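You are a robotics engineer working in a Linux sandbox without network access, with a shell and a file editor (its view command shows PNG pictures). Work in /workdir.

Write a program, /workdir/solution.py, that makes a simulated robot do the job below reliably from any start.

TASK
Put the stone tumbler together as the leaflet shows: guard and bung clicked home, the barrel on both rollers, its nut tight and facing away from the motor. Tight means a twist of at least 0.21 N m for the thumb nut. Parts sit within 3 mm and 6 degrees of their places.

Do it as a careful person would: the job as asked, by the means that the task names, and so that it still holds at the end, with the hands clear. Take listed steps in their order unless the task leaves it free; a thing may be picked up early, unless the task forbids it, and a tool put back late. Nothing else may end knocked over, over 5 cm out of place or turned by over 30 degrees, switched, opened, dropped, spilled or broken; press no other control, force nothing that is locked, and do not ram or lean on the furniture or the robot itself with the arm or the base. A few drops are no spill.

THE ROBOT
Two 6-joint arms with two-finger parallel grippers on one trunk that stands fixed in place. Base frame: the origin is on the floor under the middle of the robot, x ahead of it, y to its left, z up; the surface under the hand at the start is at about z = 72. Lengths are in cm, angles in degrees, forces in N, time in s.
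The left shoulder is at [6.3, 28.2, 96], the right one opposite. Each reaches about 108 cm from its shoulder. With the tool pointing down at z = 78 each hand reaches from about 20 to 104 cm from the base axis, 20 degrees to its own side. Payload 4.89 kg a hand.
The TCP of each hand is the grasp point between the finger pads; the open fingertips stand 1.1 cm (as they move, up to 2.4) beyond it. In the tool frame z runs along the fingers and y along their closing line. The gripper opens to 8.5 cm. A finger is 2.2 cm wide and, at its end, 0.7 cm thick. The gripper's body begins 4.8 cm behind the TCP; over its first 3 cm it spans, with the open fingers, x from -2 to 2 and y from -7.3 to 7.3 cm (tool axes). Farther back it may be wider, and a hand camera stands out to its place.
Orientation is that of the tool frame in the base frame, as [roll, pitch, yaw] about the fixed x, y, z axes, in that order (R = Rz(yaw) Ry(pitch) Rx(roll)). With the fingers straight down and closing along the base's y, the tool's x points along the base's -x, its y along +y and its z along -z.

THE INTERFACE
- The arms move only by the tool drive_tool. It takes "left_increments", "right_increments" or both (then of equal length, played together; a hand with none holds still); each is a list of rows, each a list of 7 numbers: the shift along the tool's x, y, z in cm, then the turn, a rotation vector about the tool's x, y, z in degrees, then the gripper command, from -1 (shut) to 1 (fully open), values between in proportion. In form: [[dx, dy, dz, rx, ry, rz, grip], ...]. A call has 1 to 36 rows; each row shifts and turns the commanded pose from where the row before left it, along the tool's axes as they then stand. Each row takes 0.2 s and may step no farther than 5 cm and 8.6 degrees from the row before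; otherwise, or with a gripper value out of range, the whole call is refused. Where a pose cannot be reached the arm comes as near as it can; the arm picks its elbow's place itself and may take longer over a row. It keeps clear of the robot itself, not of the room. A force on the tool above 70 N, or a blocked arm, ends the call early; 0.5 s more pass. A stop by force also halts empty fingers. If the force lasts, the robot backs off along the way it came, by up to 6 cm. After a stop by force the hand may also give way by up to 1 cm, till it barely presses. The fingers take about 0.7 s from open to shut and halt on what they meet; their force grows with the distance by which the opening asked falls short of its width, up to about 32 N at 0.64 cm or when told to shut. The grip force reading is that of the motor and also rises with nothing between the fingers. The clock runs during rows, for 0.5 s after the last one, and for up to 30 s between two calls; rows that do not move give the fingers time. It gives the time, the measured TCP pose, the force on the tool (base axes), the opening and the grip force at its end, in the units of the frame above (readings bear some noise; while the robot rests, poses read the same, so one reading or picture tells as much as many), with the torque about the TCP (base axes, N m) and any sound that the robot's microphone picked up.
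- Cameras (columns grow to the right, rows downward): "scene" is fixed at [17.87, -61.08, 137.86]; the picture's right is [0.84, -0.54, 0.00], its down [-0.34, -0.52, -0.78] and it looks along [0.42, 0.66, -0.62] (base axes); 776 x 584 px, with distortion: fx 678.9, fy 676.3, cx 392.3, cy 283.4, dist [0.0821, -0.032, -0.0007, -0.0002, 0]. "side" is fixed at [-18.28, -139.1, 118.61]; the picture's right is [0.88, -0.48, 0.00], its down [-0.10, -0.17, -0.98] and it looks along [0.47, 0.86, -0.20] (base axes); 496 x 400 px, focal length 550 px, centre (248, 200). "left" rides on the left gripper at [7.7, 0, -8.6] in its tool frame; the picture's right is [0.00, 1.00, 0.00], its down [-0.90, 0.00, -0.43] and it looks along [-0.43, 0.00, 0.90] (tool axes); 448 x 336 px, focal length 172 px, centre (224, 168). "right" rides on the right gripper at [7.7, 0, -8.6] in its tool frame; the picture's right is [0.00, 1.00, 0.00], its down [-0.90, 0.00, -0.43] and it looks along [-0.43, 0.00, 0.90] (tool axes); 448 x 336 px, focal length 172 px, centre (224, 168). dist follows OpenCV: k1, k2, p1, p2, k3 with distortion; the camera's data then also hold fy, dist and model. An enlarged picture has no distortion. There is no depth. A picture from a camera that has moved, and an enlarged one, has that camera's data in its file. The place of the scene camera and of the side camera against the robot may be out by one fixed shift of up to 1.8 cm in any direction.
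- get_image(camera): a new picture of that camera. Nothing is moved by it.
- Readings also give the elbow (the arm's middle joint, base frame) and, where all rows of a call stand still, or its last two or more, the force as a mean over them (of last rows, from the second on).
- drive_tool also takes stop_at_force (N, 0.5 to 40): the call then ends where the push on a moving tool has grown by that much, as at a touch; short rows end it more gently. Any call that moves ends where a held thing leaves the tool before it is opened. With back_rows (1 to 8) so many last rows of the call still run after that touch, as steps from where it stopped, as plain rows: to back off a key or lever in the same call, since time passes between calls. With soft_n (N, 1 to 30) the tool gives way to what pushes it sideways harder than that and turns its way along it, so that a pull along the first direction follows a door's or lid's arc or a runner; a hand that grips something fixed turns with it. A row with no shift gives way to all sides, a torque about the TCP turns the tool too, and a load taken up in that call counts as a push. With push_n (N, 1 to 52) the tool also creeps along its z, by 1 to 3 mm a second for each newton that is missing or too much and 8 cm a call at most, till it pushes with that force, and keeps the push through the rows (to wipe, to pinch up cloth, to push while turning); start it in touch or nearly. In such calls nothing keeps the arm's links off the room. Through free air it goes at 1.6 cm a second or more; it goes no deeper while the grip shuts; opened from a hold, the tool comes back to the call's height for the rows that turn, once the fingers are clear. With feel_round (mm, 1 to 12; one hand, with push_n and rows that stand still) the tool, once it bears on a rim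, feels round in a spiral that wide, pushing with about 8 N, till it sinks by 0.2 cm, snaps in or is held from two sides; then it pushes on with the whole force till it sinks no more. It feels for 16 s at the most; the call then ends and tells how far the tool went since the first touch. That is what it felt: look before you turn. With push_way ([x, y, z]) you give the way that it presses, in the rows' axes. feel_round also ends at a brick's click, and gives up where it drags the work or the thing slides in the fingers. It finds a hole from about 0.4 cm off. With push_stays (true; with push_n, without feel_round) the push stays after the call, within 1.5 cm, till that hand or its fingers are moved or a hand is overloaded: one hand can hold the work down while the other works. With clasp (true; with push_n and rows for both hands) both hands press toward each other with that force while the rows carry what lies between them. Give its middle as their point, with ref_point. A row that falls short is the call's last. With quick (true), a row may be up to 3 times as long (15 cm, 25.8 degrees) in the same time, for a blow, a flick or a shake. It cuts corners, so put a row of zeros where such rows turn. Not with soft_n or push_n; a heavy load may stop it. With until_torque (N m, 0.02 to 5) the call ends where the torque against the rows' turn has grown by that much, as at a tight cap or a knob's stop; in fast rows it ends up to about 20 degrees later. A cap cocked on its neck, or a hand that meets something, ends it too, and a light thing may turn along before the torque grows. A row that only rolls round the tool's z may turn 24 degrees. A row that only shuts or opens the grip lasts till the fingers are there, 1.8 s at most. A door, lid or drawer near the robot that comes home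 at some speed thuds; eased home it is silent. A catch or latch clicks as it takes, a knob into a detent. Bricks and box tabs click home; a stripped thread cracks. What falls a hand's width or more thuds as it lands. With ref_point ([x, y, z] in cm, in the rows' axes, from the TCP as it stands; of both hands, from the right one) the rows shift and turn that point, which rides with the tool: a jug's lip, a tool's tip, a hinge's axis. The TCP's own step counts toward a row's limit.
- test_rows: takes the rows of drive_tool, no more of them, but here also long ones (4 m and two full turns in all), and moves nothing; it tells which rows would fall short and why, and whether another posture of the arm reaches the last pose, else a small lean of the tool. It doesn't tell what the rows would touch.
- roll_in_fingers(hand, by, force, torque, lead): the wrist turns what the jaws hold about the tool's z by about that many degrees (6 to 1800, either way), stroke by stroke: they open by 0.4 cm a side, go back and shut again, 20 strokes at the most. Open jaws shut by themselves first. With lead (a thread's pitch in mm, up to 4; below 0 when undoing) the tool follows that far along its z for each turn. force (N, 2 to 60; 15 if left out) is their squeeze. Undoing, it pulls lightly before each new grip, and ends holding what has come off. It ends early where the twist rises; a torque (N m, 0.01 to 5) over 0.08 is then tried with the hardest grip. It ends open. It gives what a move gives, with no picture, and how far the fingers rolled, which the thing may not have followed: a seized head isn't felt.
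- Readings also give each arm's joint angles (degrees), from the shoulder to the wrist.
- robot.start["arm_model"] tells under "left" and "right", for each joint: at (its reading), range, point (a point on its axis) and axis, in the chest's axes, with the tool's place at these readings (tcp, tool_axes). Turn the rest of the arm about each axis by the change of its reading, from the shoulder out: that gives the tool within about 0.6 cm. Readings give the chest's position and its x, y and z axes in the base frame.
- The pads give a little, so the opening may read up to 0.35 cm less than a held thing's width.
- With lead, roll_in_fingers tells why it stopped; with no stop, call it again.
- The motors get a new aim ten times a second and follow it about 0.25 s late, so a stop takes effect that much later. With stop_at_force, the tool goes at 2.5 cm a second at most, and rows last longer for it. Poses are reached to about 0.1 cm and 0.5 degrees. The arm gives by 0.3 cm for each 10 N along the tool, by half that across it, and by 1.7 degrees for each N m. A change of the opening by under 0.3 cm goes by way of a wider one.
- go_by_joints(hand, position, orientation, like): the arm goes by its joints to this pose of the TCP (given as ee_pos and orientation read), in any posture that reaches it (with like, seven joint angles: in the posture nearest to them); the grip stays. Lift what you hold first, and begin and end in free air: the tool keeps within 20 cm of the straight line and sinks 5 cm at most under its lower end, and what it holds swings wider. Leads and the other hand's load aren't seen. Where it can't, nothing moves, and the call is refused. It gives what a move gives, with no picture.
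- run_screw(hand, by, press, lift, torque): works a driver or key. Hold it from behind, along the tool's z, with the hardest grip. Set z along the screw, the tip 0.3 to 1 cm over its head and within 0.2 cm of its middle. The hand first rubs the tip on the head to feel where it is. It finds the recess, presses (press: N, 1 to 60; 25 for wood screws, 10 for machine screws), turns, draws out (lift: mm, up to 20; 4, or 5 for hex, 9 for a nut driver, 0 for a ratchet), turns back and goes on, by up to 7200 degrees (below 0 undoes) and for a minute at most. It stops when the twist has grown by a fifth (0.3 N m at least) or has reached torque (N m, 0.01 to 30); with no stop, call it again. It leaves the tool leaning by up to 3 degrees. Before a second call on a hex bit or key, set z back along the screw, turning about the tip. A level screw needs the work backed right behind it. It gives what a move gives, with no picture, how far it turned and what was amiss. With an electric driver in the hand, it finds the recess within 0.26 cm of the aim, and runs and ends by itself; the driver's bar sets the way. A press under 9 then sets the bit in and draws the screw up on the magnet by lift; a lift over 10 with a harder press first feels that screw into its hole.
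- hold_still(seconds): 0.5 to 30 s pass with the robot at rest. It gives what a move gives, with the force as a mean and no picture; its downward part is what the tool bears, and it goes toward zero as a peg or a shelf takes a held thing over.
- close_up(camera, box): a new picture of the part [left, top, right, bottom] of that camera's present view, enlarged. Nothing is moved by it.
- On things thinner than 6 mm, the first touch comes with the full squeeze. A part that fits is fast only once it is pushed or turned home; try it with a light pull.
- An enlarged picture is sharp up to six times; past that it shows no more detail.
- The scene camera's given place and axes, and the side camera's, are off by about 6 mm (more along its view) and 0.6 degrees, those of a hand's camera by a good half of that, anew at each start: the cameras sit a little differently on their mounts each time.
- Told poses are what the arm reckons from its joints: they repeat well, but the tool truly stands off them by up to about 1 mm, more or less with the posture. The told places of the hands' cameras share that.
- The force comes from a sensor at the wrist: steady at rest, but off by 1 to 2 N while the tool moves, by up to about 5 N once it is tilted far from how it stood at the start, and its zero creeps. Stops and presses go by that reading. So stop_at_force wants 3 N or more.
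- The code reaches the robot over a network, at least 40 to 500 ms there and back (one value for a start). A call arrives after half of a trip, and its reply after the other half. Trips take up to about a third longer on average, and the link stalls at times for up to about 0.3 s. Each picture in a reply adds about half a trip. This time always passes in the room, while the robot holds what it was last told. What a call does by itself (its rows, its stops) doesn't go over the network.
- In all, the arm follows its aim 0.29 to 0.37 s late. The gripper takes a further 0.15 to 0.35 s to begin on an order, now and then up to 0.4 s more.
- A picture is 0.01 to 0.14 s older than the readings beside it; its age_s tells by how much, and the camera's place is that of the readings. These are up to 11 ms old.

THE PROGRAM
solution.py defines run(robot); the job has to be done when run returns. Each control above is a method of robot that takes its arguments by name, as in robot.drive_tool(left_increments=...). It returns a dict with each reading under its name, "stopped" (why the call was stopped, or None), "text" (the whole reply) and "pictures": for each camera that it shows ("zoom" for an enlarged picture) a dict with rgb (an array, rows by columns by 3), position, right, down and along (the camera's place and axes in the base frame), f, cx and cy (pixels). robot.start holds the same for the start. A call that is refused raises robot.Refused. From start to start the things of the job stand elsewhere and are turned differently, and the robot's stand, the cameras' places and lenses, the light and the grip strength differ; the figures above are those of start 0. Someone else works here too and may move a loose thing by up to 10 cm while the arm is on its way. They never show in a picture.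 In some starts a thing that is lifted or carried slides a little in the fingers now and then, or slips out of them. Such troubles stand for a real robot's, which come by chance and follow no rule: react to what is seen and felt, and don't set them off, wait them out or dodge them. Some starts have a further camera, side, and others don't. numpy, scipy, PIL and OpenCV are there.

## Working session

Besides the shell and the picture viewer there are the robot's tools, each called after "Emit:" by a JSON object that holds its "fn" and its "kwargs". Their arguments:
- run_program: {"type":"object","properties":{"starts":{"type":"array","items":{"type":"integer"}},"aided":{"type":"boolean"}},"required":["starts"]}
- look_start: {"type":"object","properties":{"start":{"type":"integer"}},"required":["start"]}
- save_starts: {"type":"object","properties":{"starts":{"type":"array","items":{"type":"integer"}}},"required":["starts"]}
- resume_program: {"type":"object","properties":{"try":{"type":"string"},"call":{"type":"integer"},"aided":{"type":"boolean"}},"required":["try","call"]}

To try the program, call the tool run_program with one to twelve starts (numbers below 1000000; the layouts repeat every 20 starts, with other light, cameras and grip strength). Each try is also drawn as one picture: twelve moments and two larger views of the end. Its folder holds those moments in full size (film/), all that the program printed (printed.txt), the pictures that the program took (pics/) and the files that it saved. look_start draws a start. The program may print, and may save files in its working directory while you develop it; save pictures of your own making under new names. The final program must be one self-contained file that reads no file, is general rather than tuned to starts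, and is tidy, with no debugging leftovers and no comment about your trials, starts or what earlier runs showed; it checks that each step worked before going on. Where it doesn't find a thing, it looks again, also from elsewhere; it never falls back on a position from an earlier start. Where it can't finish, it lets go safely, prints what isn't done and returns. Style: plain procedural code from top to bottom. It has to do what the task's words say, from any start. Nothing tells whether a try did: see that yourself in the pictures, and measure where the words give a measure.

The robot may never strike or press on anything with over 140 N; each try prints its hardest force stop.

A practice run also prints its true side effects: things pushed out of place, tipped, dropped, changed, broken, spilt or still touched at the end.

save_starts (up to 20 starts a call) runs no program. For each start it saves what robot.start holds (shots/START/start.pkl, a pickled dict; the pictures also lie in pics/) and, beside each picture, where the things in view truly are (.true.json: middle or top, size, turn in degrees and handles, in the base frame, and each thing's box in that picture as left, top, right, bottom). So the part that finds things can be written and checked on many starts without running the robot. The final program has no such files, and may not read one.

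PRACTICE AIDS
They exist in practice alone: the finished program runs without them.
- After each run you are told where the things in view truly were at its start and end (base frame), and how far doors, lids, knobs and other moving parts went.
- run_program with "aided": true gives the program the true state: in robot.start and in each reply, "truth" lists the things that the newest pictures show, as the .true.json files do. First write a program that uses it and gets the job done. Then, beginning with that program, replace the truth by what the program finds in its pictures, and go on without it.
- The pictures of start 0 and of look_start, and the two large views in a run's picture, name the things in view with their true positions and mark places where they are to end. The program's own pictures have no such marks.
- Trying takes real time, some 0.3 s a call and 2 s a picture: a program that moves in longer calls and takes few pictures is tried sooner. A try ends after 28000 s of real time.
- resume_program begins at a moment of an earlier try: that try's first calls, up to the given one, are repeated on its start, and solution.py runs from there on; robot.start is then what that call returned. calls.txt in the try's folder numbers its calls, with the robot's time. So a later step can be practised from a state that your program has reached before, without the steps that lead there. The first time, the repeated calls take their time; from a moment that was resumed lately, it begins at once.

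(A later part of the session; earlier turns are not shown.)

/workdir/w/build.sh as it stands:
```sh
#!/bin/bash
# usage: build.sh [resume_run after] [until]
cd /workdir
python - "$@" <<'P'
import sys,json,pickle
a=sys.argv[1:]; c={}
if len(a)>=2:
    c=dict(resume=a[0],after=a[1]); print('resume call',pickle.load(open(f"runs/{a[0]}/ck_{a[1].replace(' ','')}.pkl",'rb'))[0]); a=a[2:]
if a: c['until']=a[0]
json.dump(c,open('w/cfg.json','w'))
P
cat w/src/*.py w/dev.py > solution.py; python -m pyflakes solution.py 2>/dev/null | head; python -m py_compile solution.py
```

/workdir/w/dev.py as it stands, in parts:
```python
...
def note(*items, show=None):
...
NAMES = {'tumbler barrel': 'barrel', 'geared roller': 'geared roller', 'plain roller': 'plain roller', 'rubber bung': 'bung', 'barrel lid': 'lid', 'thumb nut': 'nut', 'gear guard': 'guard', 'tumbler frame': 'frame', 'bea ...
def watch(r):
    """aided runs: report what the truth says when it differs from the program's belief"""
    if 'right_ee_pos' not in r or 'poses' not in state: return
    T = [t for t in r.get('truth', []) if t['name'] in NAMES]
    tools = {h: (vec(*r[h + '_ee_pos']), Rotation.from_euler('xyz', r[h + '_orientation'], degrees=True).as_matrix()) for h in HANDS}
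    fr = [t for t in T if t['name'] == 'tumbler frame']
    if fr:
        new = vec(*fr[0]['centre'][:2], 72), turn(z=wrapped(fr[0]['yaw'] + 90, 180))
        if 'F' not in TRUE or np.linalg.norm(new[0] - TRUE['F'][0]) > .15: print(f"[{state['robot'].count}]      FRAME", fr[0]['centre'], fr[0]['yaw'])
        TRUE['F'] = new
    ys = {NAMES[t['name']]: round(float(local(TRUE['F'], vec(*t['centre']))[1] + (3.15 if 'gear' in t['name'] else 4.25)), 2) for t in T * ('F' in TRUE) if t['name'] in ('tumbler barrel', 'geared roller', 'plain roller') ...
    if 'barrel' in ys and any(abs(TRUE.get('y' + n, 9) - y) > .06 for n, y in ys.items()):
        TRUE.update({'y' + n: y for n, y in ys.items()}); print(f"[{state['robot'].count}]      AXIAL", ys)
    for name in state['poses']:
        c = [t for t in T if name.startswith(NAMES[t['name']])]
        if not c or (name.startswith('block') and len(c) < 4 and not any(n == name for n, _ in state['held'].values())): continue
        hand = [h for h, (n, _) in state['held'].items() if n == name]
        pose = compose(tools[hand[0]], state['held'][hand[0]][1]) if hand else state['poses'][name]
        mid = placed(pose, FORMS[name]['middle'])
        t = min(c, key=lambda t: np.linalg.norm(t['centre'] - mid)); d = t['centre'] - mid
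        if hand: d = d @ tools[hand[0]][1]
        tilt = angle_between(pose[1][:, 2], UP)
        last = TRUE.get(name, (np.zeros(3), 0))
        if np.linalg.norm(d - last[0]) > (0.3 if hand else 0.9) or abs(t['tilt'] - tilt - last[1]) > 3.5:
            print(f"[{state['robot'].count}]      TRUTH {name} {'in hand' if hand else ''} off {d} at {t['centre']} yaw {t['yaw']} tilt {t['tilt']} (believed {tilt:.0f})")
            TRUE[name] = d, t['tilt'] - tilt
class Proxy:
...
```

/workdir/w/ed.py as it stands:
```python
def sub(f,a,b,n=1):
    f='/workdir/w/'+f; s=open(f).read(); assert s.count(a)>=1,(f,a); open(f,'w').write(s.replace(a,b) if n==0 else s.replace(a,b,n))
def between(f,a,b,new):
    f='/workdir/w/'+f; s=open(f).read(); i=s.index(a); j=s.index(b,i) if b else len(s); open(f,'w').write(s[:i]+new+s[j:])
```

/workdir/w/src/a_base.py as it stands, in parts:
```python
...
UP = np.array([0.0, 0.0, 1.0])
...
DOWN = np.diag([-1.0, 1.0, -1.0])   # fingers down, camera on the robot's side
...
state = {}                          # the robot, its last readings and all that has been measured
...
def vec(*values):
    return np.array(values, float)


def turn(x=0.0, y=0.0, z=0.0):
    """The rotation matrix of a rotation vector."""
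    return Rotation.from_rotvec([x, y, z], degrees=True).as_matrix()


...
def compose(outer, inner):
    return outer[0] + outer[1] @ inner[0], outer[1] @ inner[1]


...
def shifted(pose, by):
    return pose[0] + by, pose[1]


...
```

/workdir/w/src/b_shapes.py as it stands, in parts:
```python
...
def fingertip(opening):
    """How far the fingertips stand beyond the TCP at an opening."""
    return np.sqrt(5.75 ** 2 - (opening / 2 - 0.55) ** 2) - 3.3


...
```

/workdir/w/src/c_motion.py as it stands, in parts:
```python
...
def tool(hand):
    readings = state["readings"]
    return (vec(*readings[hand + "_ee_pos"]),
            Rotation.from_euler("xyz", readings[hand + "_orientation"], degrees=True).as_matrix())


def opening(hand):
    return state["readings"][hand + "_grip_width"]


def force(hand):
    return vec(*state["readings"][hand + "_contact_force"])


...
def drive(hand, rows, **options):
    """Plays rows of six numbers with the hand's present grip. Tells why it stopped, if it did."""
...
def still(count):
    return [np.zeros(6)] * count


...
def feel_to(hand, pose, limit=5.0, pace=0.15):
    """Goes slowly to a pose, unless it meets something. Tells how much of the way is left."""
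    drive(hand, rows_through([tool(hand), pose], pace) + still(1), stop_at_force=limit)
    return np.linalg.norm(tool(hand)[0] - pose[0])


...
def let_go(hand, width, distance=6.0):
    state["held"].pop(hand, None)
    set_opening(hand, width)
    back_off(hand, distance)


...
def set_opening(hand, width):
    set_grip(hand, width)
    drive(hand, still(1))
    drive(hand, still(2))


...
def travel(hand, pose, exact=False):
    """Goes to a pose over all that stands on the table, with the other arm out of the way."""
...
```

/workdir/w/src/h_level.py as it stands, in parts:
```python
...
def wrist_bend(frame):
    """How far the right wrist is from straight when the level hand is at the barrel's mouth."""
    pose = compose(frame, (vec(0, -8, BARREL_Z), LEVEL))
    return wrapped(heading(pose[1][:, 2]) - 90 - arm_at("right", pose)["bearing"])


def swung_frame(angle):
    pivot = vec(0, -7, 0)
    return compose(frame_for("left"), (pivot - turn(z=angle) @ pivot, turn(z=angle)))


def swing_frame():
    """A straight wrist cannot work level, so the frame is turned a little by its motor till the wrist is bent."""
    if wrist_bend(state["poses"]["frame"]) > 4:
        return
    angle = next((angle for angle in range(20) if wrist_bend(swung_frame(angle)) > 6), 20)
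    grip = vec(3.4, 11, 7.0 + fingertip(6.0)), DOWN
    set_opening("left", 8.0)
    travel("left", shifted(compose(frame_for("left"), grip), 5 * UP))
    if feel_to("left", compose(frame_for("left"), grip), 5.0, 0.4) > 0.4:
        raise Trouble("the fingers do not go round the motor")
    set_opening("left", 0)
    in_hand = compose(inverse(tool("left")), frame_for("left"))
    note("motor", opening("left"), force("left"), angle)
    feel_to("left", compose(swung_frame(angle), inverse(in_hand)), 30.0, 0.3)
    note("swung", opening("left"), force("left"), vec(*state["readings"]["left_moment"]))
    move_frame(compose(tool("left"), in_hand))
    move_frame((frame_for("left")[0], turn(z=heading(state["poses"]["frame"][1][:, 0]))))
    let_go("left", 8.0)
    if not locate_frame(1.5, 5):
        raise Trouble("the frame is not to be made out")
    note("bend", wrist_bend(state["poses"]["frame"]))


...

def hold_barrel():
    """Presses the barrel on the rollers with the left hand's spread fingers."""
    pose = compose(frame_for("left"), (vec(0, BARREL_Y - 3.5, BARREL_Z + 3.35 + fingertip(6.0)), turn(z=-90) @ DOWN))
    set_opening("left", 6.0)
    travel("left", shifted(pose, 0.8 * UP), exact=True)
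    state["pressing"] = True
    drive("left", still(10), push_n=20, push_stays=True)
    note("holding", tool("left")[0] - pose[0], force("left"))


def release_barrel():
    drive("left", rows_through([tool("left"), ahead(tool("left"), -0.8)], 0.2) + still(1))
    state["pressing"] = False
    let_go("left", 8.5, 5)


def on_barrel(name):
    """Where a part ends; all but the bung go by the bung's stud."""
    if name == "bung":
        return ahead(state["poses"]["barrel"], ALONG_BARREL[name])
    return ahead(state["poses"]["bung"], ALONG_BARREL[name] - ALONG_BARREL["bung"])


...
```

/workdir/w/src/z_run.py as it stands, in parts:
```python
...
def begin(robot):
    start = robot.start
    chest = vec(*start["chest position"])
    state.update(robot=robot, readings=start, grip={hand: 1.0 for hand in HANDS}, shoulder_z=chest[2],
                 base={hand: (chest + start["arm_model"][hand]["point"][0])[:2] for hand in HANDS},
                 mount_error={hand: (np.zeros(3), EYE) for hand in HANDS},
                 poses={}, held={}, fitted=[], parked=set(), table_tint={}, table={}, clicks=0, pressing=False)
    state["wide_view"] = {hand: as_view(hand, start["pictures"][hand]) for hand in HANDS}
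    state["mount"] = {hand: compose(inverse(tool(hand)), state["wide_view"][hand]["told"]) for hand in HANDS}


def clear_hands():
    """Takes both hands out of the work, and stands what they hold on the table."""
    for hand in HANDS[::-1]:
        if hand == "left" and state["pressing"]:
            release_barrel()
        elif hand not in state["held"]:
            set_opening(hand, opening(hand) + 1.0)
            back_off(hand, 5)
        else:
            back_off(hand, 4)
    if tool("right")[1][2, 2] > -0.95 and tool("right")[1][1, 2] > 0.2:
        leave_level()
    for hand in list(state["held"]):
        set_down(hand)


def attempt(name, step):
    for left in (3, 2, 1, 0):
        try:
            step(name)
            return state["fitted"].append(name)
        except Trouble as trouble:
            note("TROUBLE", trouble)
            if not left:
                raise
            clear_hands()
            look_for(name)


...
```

```bash
cd /workdir/runs; grep -v -E "match|\] frame \[|options" 022_start46/log.txt | cut -c1-190 | head -120
```

```text
[332]      FRAME [56.5, 11.2, 76.7] -90.0
[337] motor 6.27 [-0.3  5.6  3.3] 15
[338]      FRAME [54.2, 10.9, 76.7] -78.0
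[338]      TRUTH frame  off [-2.15 -0.26 -0.18] at [54.2, 10.9, 76.7] yaw -78.0 tilt 0 (believed 0)
[338]      TRUTH guard  off [-3.38 -0.9  -0.08] at [50.6, 16.7, 78.3] yaw -78.0 tilt 0 (believed 0)
[338]      TRUTH geared roller  off [-1.47 -0.84 -0.03] at [51.7, 7.2, 77.6] yaw -168.0 tilt 90 (believed 90)
[338]      TRUTH plain roller  off [-1.44  0.47 -0.03] at [58.2, 7.4, 77.6] yaw -168.0 tilt 90 (believed 90)
[338]      TRUTH block 1  off [-2.93  0.36 -0.13] at [56.7, 14.8, 76.9] yaw 102.0 tilt 0 (believed 0)
[338]      TRUTH block 2  off [-2.71 -0.94 -0.13] at [50.5, 13.5, 76.9] yaw -78.0 tilt 0 (believed 0)
[338] swung 6.36 [4.9 0.6 1.2] [-0.13 -0.19 -0.71]
[339]      TRUTH frame  off [-0.22  0.21 -0.18] at [54.2, 10.9, 76.7] yaw -78.0 tilt 0 (believed 0)
[339]      TRUTH guard  off [-0.01  0.3  -0.08] at [50.6, 16.7, 78.3] yaw -78.0 tilt 0 (believed 0)
[339]      TRUTH geared roller  off [-0.36  0.29 -0.03] at [51.7, 7.2, 77.6] yaw -168.0 tilt 90 (believed 90)
[339]      TRUTH plain roller  off [-0.4   0.05 -0.03] at [58.2, 7.4, 77.6] yaw -168.0 tilt 90 (believed 90)
[339]      TRUTH block 1  off [-0.14  0.15 -0.13] at [56.7, 14.8, 76.9] yaw 102.0 tilt 0 (believed 0)
[339]      TRUTH block 2  off [-0.2   0.35 -0.13] at [50.4, 13.5, 76.9] yaw -78.0 tilt 0 (believed 0)
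[344] frame located [-0.23  0.17  0.  ] [-0.    0.   -1.73] 0.44 0.78
[344] bend 3.58
== swing done at call 344, clock 634.7 real 395
[361] gripped barrel 1.05 0.90 30.80
[371] held barrel [ 0.13 -0.2   0.02] [-0.12 -0.19 -0.  ] 0.92
[378] barrel from above [ 0.   -0.02  0.77] 0.93
[382]      AXIAL {'geared roller': 0.07, 'plain roller': -0.01, 'barrel': 0.07}
[382] lowered [-0.03  0.04  0.01]
[386] sight barrel [-0.01 -0.11 -0.01] 0.89
[390] barrel from above [-0.06  0.04 -0.09] 0.96
== barrel done at call 393, clock 725.0 real 481
[409] gripped bung 1.80 1.80 30.40
[423]      AXIAL {'geared roller': 0.07, 'plain roller': -0.03, 'barrel': -0.05}
[423] holding [ 0.05 -0.08 -0.65] [-0.1 -0.5 21.1]
[425]      AXIAL {'geared roller': -0.03, 'plain roller': -0.05, 'barrel': -0.05}
[426] held bung [-0.06 -0.15  0.02] [-0.01 -0.06 -0.  ] 0.86
[427] sight barrel [ 0.03 -0.07 -0.02] 0.85
[436]      AXIAL {'geared roller': 0.07, 'plain roller': -0.03, 'barrel': -0.05}
[436] lowered [ 0.05  0.01 -0.17]
[437]   drive_tool: None ['heard: snap']
[437]      AXIAL {'geared roller': 0.09, 'plain roller': 0.07, 'barrel': 0.05}
[440]      AXIAL {'geared roller': 0.07, 'plain roller': -0.05, 'barrel': -0.05}
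[441] sight bung [-0.01  0.02  0.1 ] 0.87
== bung done at call 448, clock 827.0 real 614
[464] gripped lid 3.57 3.56 30.60
[471]      TRUTH lid in hand off [-0.21 -0.14  0.19] at [58.2, -9.7, 82.2] yaw -168.0 tilt 90 (believed 90)
[478]      AXIAL {'geared roller': -0.03, 'plain roller': -0.05, 'barrel': -0.05}
[478] holding [ 0.05 -0.06 -0.6 ] [-0.9 -2.  19.7]
[481] held lid [-0.08 -0.14  0.06] [-0.02 -0.1   0.  ] 0.92
[486] passed [ 0.37 -0.   -1.66]
[487] centred [ 0.05 -0.   -1.66]
[488] lowered [ 0.05 -0.02 -1.04]
[489]   drive_tool: stopped in row 5 (right hand): it sank and bears again, or is held from two sides; the com ['the right tool went since the first touch: [-0.08, 0.15, 0.09]']
[489]      AXIAL {'geared roller': 0.19, 'plain roller': 0.15, 'barrel': 0.17}
[489] felt [ 0.15 -0.01  0.27]
[490]      AXIAL {'geared roller': 0.09, 'plain roller': 0.05, 'barrel': 0.05}
[492]      AXIAL {'geared roller': -0.03, 'plain roller': -0.05, 'barrel': -0.05}
[493] sight lid [ 0.04 -0.06 -0.04] 0.98
[494]      AXIAL {'geared roller': 0.07, 'plain roller': -0.05, 'barrel': -0.05}
[494]      TRUTH block 1  off [ 0.07 -0.04 -0.03] at [56.8, 14.7, 77.0] yaw 102.0 tilt 4 (believed 0)
[494]      TRUTH block 3  off [ 0.01 -0.05 -0.03] at [59.8, 0.0, 77.0] yaw -78.0 tilt 4 (believed 0)
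[495]      TRUTH block 1  off [-0.03 -0.04 -0.13] at [56.7, 14.7, 76.9] yaw 102.0 tilt 0 (believed 0)
[495]      TRUTH block 3  off [ 0.01 -0.05 -0.13] at [59.8, 0.0, 76.9] yaw -78.0 tilt 0 (believed 0)
== lid done at call 500, clock 935.2 real 778
[516] gripped nut 2.91 2.90 30.60
[520]      TRUTH nut in hand off [-0.29 -0.16  0.13] at [58.7, -11.6, 82.1] yaw -168.0 tilt 90 (believed 90)
[530]      AXIAL {'geared roller': -0.03, 'plain roller': -0.05, 'barrel': -0.05}
[530] holding [ 0.04  0.03 -0.66] [-1.1  0.5 20.6]
[533] held nut [-0.13 -0.18  0.06] [-0. -0. -0.] 0.86
[534]      TRUTH nut in hand off [-0.09  0.08  0.09] at [57.6, -5.6, 82.3] yaw -168.0 tilt 90 (believed 90)
[534]      TRUTH block 3  off [ 0.01 -0.05 -0.03] at [59.8, 0.0, 77.0] yaw -78.0 tilt 4 (believed 0)
[536]      TRUTH block 1  off [ 0.07 -0.04 -0.03] at [56.8, 14.7, 77.0] yaw 102.0 tilt 4 (believed 0)
[538]      AXIAL {'geared roller': -0.03, 'plain roller': -0.17, 'barrel': -0.14}
[540]      AXIAL {'geared roller': -0.12, 'plain roller': -0.17, 'barrel': -0.14}
[542]      AXIAL {'geared roller': -0.03, 'plain roller': -0.17, 'barrel': -0.14}
[542]      TRUTH block 1  off [ 0.17 -0.04  0.07] at [56.9, 14.7, 77.1] yaw 102.0 tilt 10 (believed 0)
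[542]      TRUTH block 3  off [ 0.11 -0.05  0.07] at [59.9, 0.0, 77.1] yaw -78.0 tilt 8 (believed 0)
[542] entered [-0.03 -0.08 -0.75] [-0.13 -0.13  2.88]
[543]      AXIAL {'geared roller': 0.09, 'plain roller': -0.03, 'barrel': 0.03}
[543]      TRUTH plain roller  off [0.53 0.11 0.17] at [58.8, 7.5, 77.8] yaw -169.0 tilt 90 (believed 90)
[543]      TRUTH block 1  off [0.27 0.06 0.27] at [57.0, 14.8, 77.3] yaw 101.0 tilt 26 (believed 0)
[543]      TRUTH block 3  off [0.21 0.05 0.17] at [60.0, 0.1, 77.2] yaw -79.0 tilt 17 (believed 0)
[543] turned [-0.43  0.09 -0.58] [ 8.4 -1.9 -2.1] [ 1. 50.  0. 92. 54. 10. 61.]
[544]      TRUTH block 1  off [0.37 0.06 0.27] at [57.1, 14.8, 77.3] yaw 101.0 tilt 44 (believed 0)
[545]      TRUTH block 1  off [0.37 0.06 0.27] at [57.1, 14.8, 77.3] yaw 101.0 tilt 60 (believed 0)
[545]      TRUTH block 3  off [0.31 0.05 0.27] at [60.1, 0.1, 77.3] yaw -79.0 tilt 25 (believed 0)
[546]      AXIAL {'geared roller': -0.03, 'plain roller': -0.08, 'barrel': -0.05}
[546]      TRUTH lid  off [ 0.54  0.16 -0.56] at [56.8, 1.2, 81.5] yaw -169.0 tilt 89 (believed 90)
[546]      TRUTH block 1  off [0.97 0.16 0.57] at [57.7, 14.9, 77.6] yaw 99.0 tilt 95 (believed 0)
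[546]      TRUTH block 3  off [0.31 0.05 0.27] at [60.1, 0.1, 77.3] yaw -81.0 tilt 68 (believed 0)
[547]      TRUTH barrel  off [ 0.74  0.07 -0.8 ] at [55.8, 6.8, 81.3] yaw 12.0 tilt 89 (believed 90)
[547]      TRUTH bung  off [ 0.63  0.2  -0.72] at [56.9, 1.0, 81.4] yaw 12.0 tilt 89 (believed 90)
[547]      TRUTH plain roller  off [ 1.93  0.31 -0.83] at [60.2, 7.7, 76.8] yaw -172.0 tilt 84 (believed 90)
[547]      TRUTH nut  off [ 0.32  0.13 -0.75] at [57.4, -1.4, 81.4] yaw -170.0 tilt 89 (believed 89)
[547]      TRUTH block 1  off [ 3.57  0.66 -0.33] at [60.3, 15.4, 76.7] yaw 93.0 tilt 147 (believed 0)
[547]      TRUTH block 3  off [0.11 0.05 0.27] at [59.9, 0.1, 77.3] yaw -81.0 tilt 64 (believed 0)
[547] stroke [ 3.54  1.69 -1.82] [-0.07 -0.11  0.09] 0.02 60.10 [52. 10. 60.] [14.3  3.  18.8]
[549]      TRUTH plain roller  off [ 4.63  0.41 -1.73] at [62.9, 7.8, 75.9] yaw 133.0 tilt 88 (believed 90)
[549]      TRUTH block 1  off [-6.43 -1.34 -0.13] at [50.3, 13.4, 76.9] yaw -78.0 tilt 1 (believed 0)
[549]      TRUTH block 3  off [ 3.81  0.35 -0.23] at [63.6, 0.4, 76.8] yaw -84.0 tilt 175 (believed 0)
[550]   drive_tool: stopped in row 5 (right hand): the torque grew by the amount asked; the commanded pose is  []
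[550]      TRUTH plain roller  off [ 8.43  0.81 -4.53] at [66.7, 8.2, 73.1] yaw -174.0 tilt 90 (believed 90)
[550]      TRUTH block 3  off [-6.49 -1.35 -0.03] at [53.3, -1.3, 77.0] yaw 102.0 tilt 1 (believed 0)
[551]   drive_tool: stopped in row 3 (left hand): the held thing left the tool; the commanded pose is now the  []
[551]      TRUTH lid  off [ 1.04  0.36 -1.36] at [57.3, 1.4, 80.7] yaw -169.0 tilt 90 (believed 90)
[551]   twist 0.03 -32.40 2.64
[552]      TRUTH block 3  off [-6.59 -1.35  0.07] at [53.2, -1.3, 77.1] yaw 101.0 tilt 12 (believed 0)
[552]      TRUTH block 4  off [-0.28 -0.01  0.07] at [53.2, -1.3, 77.1] yaw 101.0 tilt 12 (believed 0)
[552]   twist 0.00 -29.80 2.64
[553]   drive_tool: None ['heard: pop']
[553]      AXIAL {'barrel': -0.19}
[553]      TRUTH barrel  off [ 0.74 -0.03 -1.8 ] at [55.8, 6.7, 80.3] yaw 15.0 tilt 88 (believed 90)
[553]      TRUTH guard  off [-0.15 -0.18  0.22] at [50.4, 16.5, 78.6] yaw -79.0 tilt 4 (believed 0)
[553]      TRUTH bung  off [ 0.83  0.1  -1.62] at [57.1, 0.9, 80.5] yaw 15.0 tilt 88 (believed 90)
[553]      TRUTH geared roller  off [-1.71 -0.25 -0.63] at [50.0, 6.9, 77.0] yaw -8.0 tilt 97 (believed 90)
[553]      TRUTH block 1  off [-6.63 -1.44  0.27] at [50.1, 13.3, 77.3] yaw -82.0 tilt 21 (believed 0)
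[553]      TRUTH block 2  off [-0.35 -0.13  0.27] at [50.1, 13.3, 77.3] yaw -82.0 tilt 21 (believed 0)
[553]      TRUTH block 3  off [ 9.01 -1.15 -3.43] at [68.8, -1.1, 73.6] yaw 155.0 tilt 123 (believed 0)
[553]      TRUTH block 4  off [-3.38 -0.61 -0.53] at [50.1, -1.9, 76.5] yaw 91.0 tilt 166 (believed 0)
[553]   twist 0.13 -26.29 2.64
[554]   drive_tool: stopped in row 3 (right hand): the held thing left the tool; the commanded pose is now the []
[554]      AXIAL {'barrel': -0.03}
[554]      TRUTH barrel  off [ 0.44  0.07 -2.4 ] at [55.5, 6.8, 79.7] yaw 10.0 tilt 94 (believed 90)
[554]      TRUTH guard  off [-0.65 -0.38  0.52] at [49.9, 16.3, 78.9] yaw -83.0 tilt 13 (believed 0)
```

```bash
cd /workdir/w
cat > e1.py <<'E'
exec(open('/workdir/w/ed.py').read())
between('src/h_level.py','def hold_barrel','def on_barrel','''def hold_barrel():
    """Pinches the barrel just above its widest with the left fingertips; pressing it down would wedge the rollers apart."""
    barrel = state["poses"]["barrel"][0] + (state["table"]["left"] - state["table"]["right"]) * UP
    pose = compose((barrel, state["poses"]["frame"][1]), (vec(0, -4.4, 1.45 + fingertip(8.5)), turn(z=-90) @ DOWN))
    set_opening("left", 8.5)
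    travel("left", shifted(pose, 1.2 * UP), exact=True)
    state["steadying"] = True
    free = force("left")
    feel_to("left", shifted(pose, -1.0 * UP), 3.0, 0.06)
    note("touch", tool("left")[0] - pose[0], force("left") - free, opening("left"))
    set_opening("left", 8.0)
    note("holding", tool("left")[0] - pose[0], force("left") - free, opening("left"), state["readings"]["left_finger_force"])
    drive("left", still(20))
    note("holding", tool("left")[0] - pose[0], force("left") - free, opening("left"), state["readings"]["left_finger_force"])


def release_barrel():
    state["steadying"] = False
    let_go("left", 8.5, 5)


''')
sub('src/h_level.py','state["pressing"]','state["steadying"]',0)
sub('src/z_run.py','state["pressing"]','state["steadying"]',0)
sub('src/z_run.py','pressing=False','steadying=False',0)
sub('src/h_level.py','force("left"))\n        drive','force("left"), opening("left"))\n        drive')
sub('src/z_run.py','for left in (3, 2, 1, 0):','for left in (0,):')
sub('dev.py',"def watch(r):","""def watch(r):
    if TRUE.get('lines', 0) > 150: raise SystemError('too many surprises')""")
sub('dev.py',"            TRUE[name] = d,","            TRUE['lines'] = TRUE.get('lines', 0) + 1; TRUE[name] = d,")
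sub('dev.py',"        if not c or (name","        if not c or (name in state.get('fitted', []) + ['frame'] and state['readings'].get('left_grip_width', 0) < 6.6 and state['grip']['left'] == -1 and 'left' not in state['held']) or (name")
E
python e1.py; ./build.sh 022_start46 lid
```

```text
resume call 500
```

Emit:
{"fn": "resume_program", "kwargs": {"try": "022_start46", "call": 500, "aided": true}}

```text
start 46: the program ran to its end; ended at 1129 s after 79 calls; force stops 0; side effects: tb barrel is still touched; tb nut is still touched; picture: runs/023_start46/film.png
truly, at the start (base frame, cm): bearing block middle [41.9, -1.0, 73.4], turned -80.0 degrees; bearing block middle [43.8, -7.9, 73.4], turned 145.0 degrees; bearing block middle [66.5, 3.3, 73.4], turned 114.0 degrees; bearing block middle [35.8, 6.3, 73.4], turned -18.0 degrees; geared roller middle [57.4, 42.8, 74.5], turned -92.0 degrees; plain roller middle [58.3, 36.3, 74.5], turned -92.0 degrees; tumbler barrel middle [54.6, -11.0, 77.0], turned 153.0 degrees; barrel lid middle [48.7, -25.5, 73.2], turned -143.0 degrees; gear guard middle [43.7, 24.8, 75.3], turned -48.0 degrees; rubber bung middle [30.5, -6.5, 73.7], turned 169.0 degrees; thumb nut middle [65.1, -13.5, 72.8], turned -61.0 degrees; roller cradle middle [58.4, 39.6, 73.2], turned -92.0 degrees; tumbler frame middle [56.5, 11.3, 76.7], turned -90.0 degrees; leaflet middle [79.6, 10.3, 85.3], turned -91.0 degrees
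truly, at the end (base frame, cm): bearing block middle [50.4, 13.4, 76.9], turned -78.0 degrees; bearing block middle [56.7, 14.7, 76.9], turned 102.0 degrees; bearing block middle [53.4, -1.3, 76.9], turned 102.0 degrees; bearing block middle [59.8, 0.0, 76.9], turned -78.0 degrees; geared roller middle [51.6, 7.3, 77.6], turned -168.0 degrees; plain roller middle [58.3, 7.5, 77.6], turned -168.0 degrees; tumbler barrel middle [55.1, 6.7, 82.1], turned 12.0 degrees; barrel lid middle [48.8, -25.0, 73.2], turned -144.0 degrees; gear guard middle [50.6, 16.7, 78.3], turned -78.0 degrees; rubber bung middle [56.0, -13.4, 73.7], turned 135.0 degrees; thumb nut middle [57.9, -7.5, 82.0], turned -168.0 degrees; tumbler frame middle [54.2, 10.9, 76.7], turned -78.0 degrees; leaflet middle [79.6, 10.3, 85.3], turned -91.0 degrees; roller cradle middle [58.4, 39.4, 73.2], turned -92.0 degrees
truly, parts that move: sample mailer left inner wall turns from 90 (shut) to 0 (open) degrees: 0 at the start, 0 to 0 on the way, 0 at the end; sample mailer left wall top turns from 90 (shut) to 0 (open) degrees: 0 at the start, 0 to 0 on the way, 0 at the end
FAILED <run_path>.Trouble: the nut does not take on the thread
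```

```bash
cd /workdir/runs; grep -v -E "match|\] frame \[|options" 023_start46/log.txt | cut -c1-170 | head -90
```

```text
[501]      FRAME [54.2, 10.9, 76.7] -78.0
[501]      AXIAL {'geared roller': 0.17, 'plain roller': 0.17, 'barrel': -0.05}
[501]      TRUTH lid  off [ -7.46 -26.04  -8.86] at [48.8, -25.0, 73.2] yaw -144.0 tilt 0 (believed 90)
[501]      TRUTH bung  off [ -0.27 -14.2   -8.42] at [56.0, -13.4, 73.7] yaw 135.0 tilt 0 (believed 90)
[516] gripped nut 2.91 2.90 30.90
[520]      TRUTH nut in hand off [-0.24 -0.16  0.15] at [58.7, -11.7, 82.2] yaw -168.0 tilt 90 (believed 90)
[530] touch [ 0.01 -0.02 -0.33] [-0.2 -0.4  0.6] 8.55
[532] holding [ 0.01 -0.02 -0.32] [-0.5 -0.5  0.9] 8.55 15.50
[533] holding [ 0.01 -0.02 -0.32] [0.  0.2 0.9] 8.55 14.70
[536] held nut [-0.14 -0.16  0.11] [ 0.01  0.   -0.  ] 0.86
[539]      TRUTH nut in hand off [-0.06  0.05 -0.03] at [57.7, -5.7, 82.4] yaw -168.0 tilt 90 (believed 90)
[545] entered [-0.07  0.03  0.01] [-0.09 -0.14  2.98]
[546] turned [-0.33 -0.09  3.51] [ 1.5  1.2 -0.2] [ 5. 50.  0. 92. 53.  6. 61.]
[553] held nut [-0.07  0.01  0.1 ] [ 0.02 -0.02 -0.  ] 0.84
[554]      AXIAL {'geared roller': 0.17, 'plain roller': 0.07, 'barrel': -0.14}
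[555]      AXIAL {'geared roller': 0.17, 'plain roller': 0.17, 'barrel': -0.05}
[558] entered [ 0.03 -0.03 -0.01] [-0.15 -0.13  3.08]
[559]      AXIAL {'geared roller': 0.17, 'plain roller': 0.07, 'barrel': -0.05}
[559] turned [-0.25 -0.09  3.78] [0.9 0.3 0.3] [ 6. 51.  0. 91. 51.  6. 59.]
[566] held nut [ 0.    0.   -0.02] [ 0.02 -0.02 -0.  ] 0.84
[571] entered [0.07 0.01 0.1 ] [-0.15 -0.13  3.06]
[572] turned [-0.2  -0.08  3.64] [1.  0.8 0.8] [ 5. 50.  0. 92. 53.  6. 61.]
[579] held nut [ 0.01  0.02 -0.01] [ 0.   -0.02 -0.  ] 0.87
[579] TROUBLE the nut does not take on the thread
Traceback (most recent call last):
  File "solution.py", line 1532, in run
    step(*args); save(name)
    ~~~~^^^^^^^
  File "solution.py", line 1439, in attempt
    step(name)
    ~~~~^^^^^^
  File "solution.py", line 1397, in fit_nut
    start_nut()
    ~~~~~~~~~^^
  File "solution.py", line 1345, in start_nut
    raise Trouble("the nut does not take on the thread")
<run_path>.Trouble: the nut does not take on the thread
```

```bash
cd /workdir/w
cat > e1.py <<'E'
exec(open('/workdir/w/ed.py').read())
sub('src/h_level.py','pivot = vec(0, -7, 0)','pivot = vec(0, -9, 0)')
sub('src/h_level.py','range(20) if wrist_bend(swung_frame(angle)) > 6), 20)','range(21) if wrist_bend(swung_frame(angle)) > 8.5), 21)')
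sub('src/h_level.py','''    drive("left", still(20))
    note("holding", tool("left")[0] - pose[0], force("left") - free, opening("left"), state["readings"]["left_finger_force"])
''','')
E
python e1.py; ./build.sh 019_start46 guard
```

```text
resume call 331
```

Emit:
{"fn": "resume_program", "kwargs": {"try": "019_start46", "call": 331, "aided": true}}

```text
start 46: the program ran to its end; ended at 859 s after 136 calls; force stops 0; side effects: none; picture: runs/024_start46/film.png
truly, at the start (base frame, cm): bearing block middle [41.9, -1.0, 73.4], turned -80.0 degrees; bearing block middle [43.8, -7.9, 73.4], turned 145.0 degrees; bearing block middle [66.5, 3.3, 73.4], turned 114.0 degrees; bearing block middle [35.8, 6.3, 73.4], turned -18.0 degrees; geared roller middle [57.4, 42.8, 74.5], turned -92.0 degrees; plain roller middle [58.3, 36.3, 74.5], turned -92.0 degrees; tumbler barrel middle [54.6, -11.0, 77.0], turned 153.0 degrees; barrel lid middle [48.7, -25.5, 73.2], turned -143.0 degrees; gear guard middle [43.7, 24.8, 75.3], turned -48.0 degrees; rubber bung middle [30.5, -6.5, 73.7], turned 169.0 degrees; thumb nut middle [65.1, -13.5, 72.8], turned -61.0 degrees; roller cradle middle [58.4, 39.6, 73.2], turned -92.0 degrees; tumbler frame middle [56.5, 11.3, 76.7], turned -90.0 degrees; leaflet middle [79.6, 10.3, 85.3], turned -91.0 degrees
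truly, at the end (base frame, cm): bearing block middle [49.6, 13.1, 76.9], turned -75.0 degrees; bearing block middle [55.9, 14.7, 76.9], turned 105.0 degrees; bearing block middle [53.4, -1.4, 76.9], turned 105.0 degrees; bearing block middle [59.7, 0.2, 76.9], turned -75.0 degrees; geared roller middle [51.1, 7.0, 77.6], turned -165.0 degrees; plain roller middle [57.8, 7.5, 77.6], turned -165.0 degrees; tumbler barrel middle [54.6, 6.6, 82.1], turned 15.0 degrees; barrel lid middle [48.6, -25.3, 73.2], turned -137.0 degrees; gear guard middle [49.6, 16.3, 78.3], turned -76.0 degrees; rubber bung middle [56.1, 0.9, 82.1], turned 15.0 degrees; thumb nut middle [65.1, -13.5, 72.8], turned -61.0 degrees; marble sample middle [46.5, -55.0, 72.8], turned -95.0 degrees; marble sample middle [54.0, -55.0, 72.8], turned -87.0 degrees; tumbler frame middle [53.5, 10.7, 76.7], turned -75.0 degrees; roller cradle middle [58.4, 39.4, 73.2], turned -92.0 degrees
truly, parts that move: sample mailer left inner wall turns from 90 (shut) to 0 (open) degrees: 0 at the start, 0 to 0 on the way, 0 at the end; sample mailer left wall top turns from 90 (shut) to 0 (open) degrees: 0 at the start, 0 to 0 on the way, 0 at the end
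FAILED <run_path>.Trouble: the lid slipped out of the fingers
```

```bash
cd /workdir/runs; grep -v -E "match|\] frame \[|options" 024_start46/log.txt | cut -c1-170 | head -130
```

```text
[332]      FRAME [56.5, 11.2, 76.7] -90.0
[337] motor 6.27 [2.7 2.2 1.8] 17
[338]      FRAME [53.6, 10.7, 76.8] -76.0
[338] swung 6.36 [7.5 3.9 1.1] [-0.67 -0.62 -0.75]
[344] frame located [-0.09  0.13  0.  ] [-0.    0.   -1.48] 0.46 0.80
[344] bend 6.26
== swing done at call 344, clock 635.5 real 20
[362] gripped barrel 1.05 0.90 31.10
[372] held barrel [ 0.06 -0.17  0.07] [-0.16 -0.19 -0.  ] 0.95
[380] barrel from above [-0.04 -0.09  0.72] 0.94
[385]      AXIAL {'geared roller': 0.17, 'plain roller': 0.07, 'barrel': 0.01}
[385] lowered [-0.01 -0.05 -0.02]
[389] sight barrel [ 0.01 -0.08  0.01] 0.91
[393] barrel from above [-0.03 -0.01 -0.07] 0.95
== barrel done at call 396, clock 728.9 real 107
[412] gripped bung 1.80 1.80 30.60
[426] touch [ 0.    0.01 -0.4 ] [ 0.2  0.5 -0.6] 8.55
[427]      AXIAL {'geared roller': 0.1, 'plain roller': 0.05, 'barrel': 0.01}
[428] holding [ 0.01  0.01 -0.41] [ 0.5  0.3 -0.1] 8.55 15.20
[431] held bung [-0.06 -0.12  0.05] [-0.01 -0.06  0.  ] 0.86
[432] sight barrel [-0.01 -0.06 -0.04] 0.88
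[433]      AXIAL {'geared roller': 0.2, 'plain roller': 0.05, 'barrel': 0.01}
[436]      AXIAL {'geared roller': 0.1, 'plain roller': 0.05, 'barrel': 0.01}
[438]      AXIAL {'geared roller': 0.2, 'plain roller': 0.05, 'barrel': 0.1}
[438] lowered [ 0.01  0.02 -0.15]
[439]   drive_tool: None ['heard: snap']
[442]      AXIAL {'geared roller': 0.2, 'plain roller': 0.05, 'barrel': 0.01}
[443] sight bung [0.01 0.07 0.08] 0.89
== bung done at call 449, clock 830.3 real 202
[465] gripped lid 3.57 3.56 31.30
[467]   drive_tool: stopped in row 9 (right hand): the held thing left the tool; the commanded pose is now the []
[467]      TRUTH lid in hand off [ 0.9  -1.14 12.44] at [48.6, -25.3, 73.2] yaw -137.0 tilt 0 (believed 0)
[467] TROUBLE the lid slipped out of the fingers
Traceback (most recent call last):
  File "solution.py", line 1530, in run
    step(*args); save(name)
    ~~~~^^^^^^^
  File "solution.py", line 1437, in attempt
    step(name)
    ~~~~^^^^^^
  File "solution.py", line 1319, in fit_lid
    home = line_up_level(name)
  File "solution.py", line 1287, in line_up_level
    go_level(ahead(shifted(level_tool(on_barrel(name)[0]), 0.3 * UP), -11))
    ~~~~~~~~^^^^^^^^^^^^^^^^^^^^^^^^^^^^^^^^^^^^^^^^^^^^^^^^^^^^^^^^^^^^^^^
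  File "solution.py", line 1197, in go_level
    travel("right", (turning_place(), DOWN))
    ~~~~~~^^^^^^^^^^^^^^^^^^^^^^^^^^^^^^^^^^
  File "solution.py", line 416, in travel
    move(hand, *way, pose, pace=3.0 if but else 4.0, exact=exact)
    ~~~~^^^^^^^^^^^^^^^^^^^^^^^^^^^^^^^^^^^^^^^^^^^^^^^^^^^^^^^^^
  File "solution.py", line 314, in move
    stopped = drive(hand, rows_through([tool(hand), *poses], pace) + still(2))
  File "solution.py", line 288, in drive
  File "solution.py", line 281, in take_readings
    raise Trouble(f"the {name} slipped out of the fingers")
<run_path>.Trouble: the lid slipped out of the fingers
```

```bash
cd /workdir/w; sed -i 's/for left in (0,):/for left in (1, 0):/' src/z_run.py; ./build.sh 019_start46 guard
```

```text
resume call 331
```

Emit:
{"fn": "resume_program", "kwargs": {"try": "019_start46", "call": 331, "aided": true}}

```text
start 46: the program ran to its end; ended at 1262 s after 324 calls; force stops 0; side effects: none; picture: runs/025_start46/film.png
truly, at the start (base frame, cm): bearing block middle [41.9, -1.0, 73.4], turned -80.0 degrees; bearing block middle [43.8, -7.9, 73.4], turned 145.0 degrees; bearing block middle [66.5, 3.3, 73.4], turned 114.0 degrees; bearing block middle [35.8, 6.3, 73.4], turned -18.0 degrees; geared roller middle [57.4, 42.8, 74.5], turned -92.0 degrees; plain roller middle [58.3, 36.3, 74.5], turned -92.0 degrees; tumbler barrel middle [54.6, -11.0, 77.0], turned 153.0 degrees; barrel lid middle [48.7, -25.5, 73.2], turned -143.0 degrees; gear guard middle [43.7, 24.8, 75.3], turned -48.0 degrees; rubber bung middle [30.5, -6.5, 73.7], turned 169.0 degrees; thumb nut middle [65.1, -13.5, 72.8], turned -61.0 degrees; roller cradle middle [58.4, 39.6, 73.2], turned -92.0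 degrees; tumbler frame middle [56.5, 11.3, 76.7], turned -90.0 degrees; leaflet middle [79.6, 10.3, 85.3], turned -91.0 degrees
truly, at the end (base frame, cm): bearing block middle [49.6, 13.1, 76.9], turned -76.0 degrees; bearing block middle [55.9, 14.7, 76.9], turned 104.0 degrees; bearing block middle [53.3, -1.4, 76.9], turned 104.0 degrees; bearing block middle [59.6, 0.2, 76.9], turned -76.0 degrees; geared roller middle [51.1, 7.1, 77.6], turned -166.0 degrees; plain roller middle [57.8, 7.5, 77.6], turned -166.0 degrees; tumbler barrel middle [54.6, 6.7, 82.0], turned 14.0 degrees; barrel lid middle [56.0, 1.2, 82.0], turned -165.0 degrees; gear guard middle [49.6, 16.4, 78.3], turned -76.0 degrees; rubber bung middle [56.1, 0.9, 82.0], turned 14.0 degrees; thumb nut middle [56.5, -0.8, 82.0], turned -166.0 degrees; marble sample middle [39.0, -55.0, 72.8], turned -86.0 degrees; marble sample middle [46.5, -55.0, 72.8], turned -95.0 degrees; sample mailer left inner wall middle [29.5, -63.3, 72.1], turned to 0.0 degrees (shut 90.0, open 0.0); sample mailer left wall top middle [29.5, -66.5, 72.1], turned to 0.0 degrees (shut 90.0, open 0.0); marble sample middle [54.0, -55.0, 72.8], turned -87.0 degrees
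truly, parts that move: sample mailer left inner wall turns from 90 (shut) to 0 (open) degrees: 0 at the start, 0 to 0 on the way, 0 at the end; sample mailer left wall top turns from 90 (shut) to 0 (open) degrees: 0 at the start, 0 to 0 on the way, 0 at the end
DONE 655 calls 953 s
```

```bash
cd /workdir/runs; grep -v -E "match|\] frame \[|options|AXIAL" 025_start46/log.txt | sed -n '/== bung/,$p' | cut -c1-170 | head -100; grep AXIAL 025_start46/log.txt | tail -2
```

```text
== bung done at call 451, clock 833.8 real 191
[465] gripped lid 3.57 3.56 30.50
[471]      TRUTH lid in hand off [-0.27 -0.1   0.09] at [58.5, -9.7, 82.2] yaw -166.0 tilt 90 (believed 90)
[479] touch [ 0.01 -0.02 -0.35] [0.4 0.3 0.8] 8.52
[481] holding [ 0.02 -0.02 -0.34] [ 0.4 -0.4  0.2] 8.52 13.80
[484] held lid [-0.1  -0.12  0.05] [-0.05 -0.1  -0.  ] 0.90
[486] passed [ 0.25 -0.03 -1.62]
[487] centred [ 0.09 -0.01 -1.62]
[488] lowered [-0.    0.03  0.19]
[492] sight lid [ 0.02 -0.08 -0.15] 0.98
== lid done at call 498, clock 934.1 real 302
[514] gripped nut 2.88 2.90 30.60
[528] touch [ 0.03  0.04 -0.34] [0.1 0.1 0.4] 8.55
[530] holding [ 0.04  0.04 -0.33] [0.3 0.1 0.6] 8.55 14.50
[533] held nut [-0.23 -0.15  0.21] [ 0.   -0.03 -0.  ] 0.84
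[542] entered [-0.02  0.02 -0.44] [-0.21 -0.14  3.1 ]
[543] turned [-0.44  0.01 -0.29] [ 1.7 -2.9  0. ] [ 2. 51.  0. 90. 52. 12. 61.]
[547] stroke [-1.01 -0.01  0.22] [-0.22 -0.14  0.31] 0.00 59.70 [52. 12. 60.] [ 0.4 -1.   0.1] 8.52
[552] stroke [4.87 1.57 0.7 ] [0.07 0.02 0.04] 0.00 60.90 [52. 12. 62.] [ 0.4 -1.1  0.5] 8.52
[557] stroke [ 3.56  1.01 -0.91] [0.05 0.02 0.04] -0.01 60.10 [52. 12. 61.] [ 0.4 -1.   1.5] 8.52
[562] stroke [ 2.41  0.82 -0.74] [0.04 0.01 0.04] -0.00 59.90 [53. 12. 62.] [ 0.2 -1.2  1.8] 8.49
[567] stroke [-0.52  0.17 -0.63] [-0.01  0.    0.04] -0.00 60.30 [52. 12. 61.] [ 0.9 -1.8  2.3] 8.49
[572] stroke [ 0.16 -0.37 -0.61] [ 0.   -0.01  0.04] -0.00 59.60 [52. 12. 60.] [ 0.6 -1.7  2.6] 8.49
[577] stroke [ 0.03 -0.9  -0.41] [ 0.   -0.01  0.04] -0.01 60.50 [52. 12. 61.] [ 0.4 -1.3  3.5] 8.49
[582] stroke [ 2.    0.7  -0.32] [0.03 0.01 0.04] 0.01 59.90 [52. 12. 60.] [ 0.3 -1.   3.9] 8.43
[587] stroke [-0.55 -0.2   0.15] [-0.01 -0.    0.04] 0.00 60.00 [52. 12. 61.] [ 0.  -1.3  4.4] 8.43
[592] stroke [0.42 1.63 0.22] [0.01 0.02 0.04] 0.00 59.80 [52. 12. 60.] [ 0.4 -1.4  4.7] 8.43
[597] stroke [-1.19  0.35 -0.5 ] [-0.02  0.01  0.04] 0.00 59.90 [51. 12. 60.] [ 0.1 -1.1  5.1] 8.43
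[602] stroke [-0.63 -0.36 -0.02] [-0.01 -0.01  0.04] -0.00 60.30 [51. 12. 60.] [ 0.  -1.3  5.4] 8.43
[607] stroke [-0.63  0.21 -0.1 ] [-0.01  0.    0.04] -0.00 59.80 [50. 12. 59.] [ 0.  -1.1  5.6] 8.40
[612] stroke [0.85 0.14 0.31] [0.01 0.   0.04] -0.00 60.10 [53. 12. 62.] [ 0.  -1.   5.5] 8.40
[617] stroke [-0.67 -0.15  0.27] [-0.01 -0.    0.04] -0.01 60.20 [51. 12. 60.] [ 0.  -1.   5.5] 8.40
[622] stroke [-0.22  0.57 -0.43] [-0.    0.01  0.04] 0.01 59.90 [52. 12. 60.] [ 0.4 -1.   5.8] 8.40
[627] stroke [-0.2   1.03  2.19] [-0.    0.02  0.04] 0.00 59.80 [52. 12. 61.] [ 0.2 -0.8  6.3] 8.40
[630]   drive_tool: stopped in row 10 (right hand): the torque grew by the amount asked; the commanded pose is []
[631]   twist -0.13 38.40 2.88
[632]   twist -0.08 41.20 2.88
[633]   twist -0.11 44.40 2.88
[634]   twist -0.25 47.10 2.88
[635]   twist -0.24 50.10 2.88
[636]   twist -0.25 53.00 2.88
[637]   twist -0.28 56.00 2.91
[647] barrel from above [ 0.02 -0.06 -0.13] 0.94
[652] sight nut [ 0.03 -0.05 -0.19] 0.93
== nut done at call 654, clock 1257.4 real 950
[626]      AXIAL {'geared roller': 0.14, 'plain roller': 0.1, 'barrel': 0.01}
[640]      AXIAL {'geared roller': 0.14, 'plain roller': 0.01, 'barrel': 0.01}
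```

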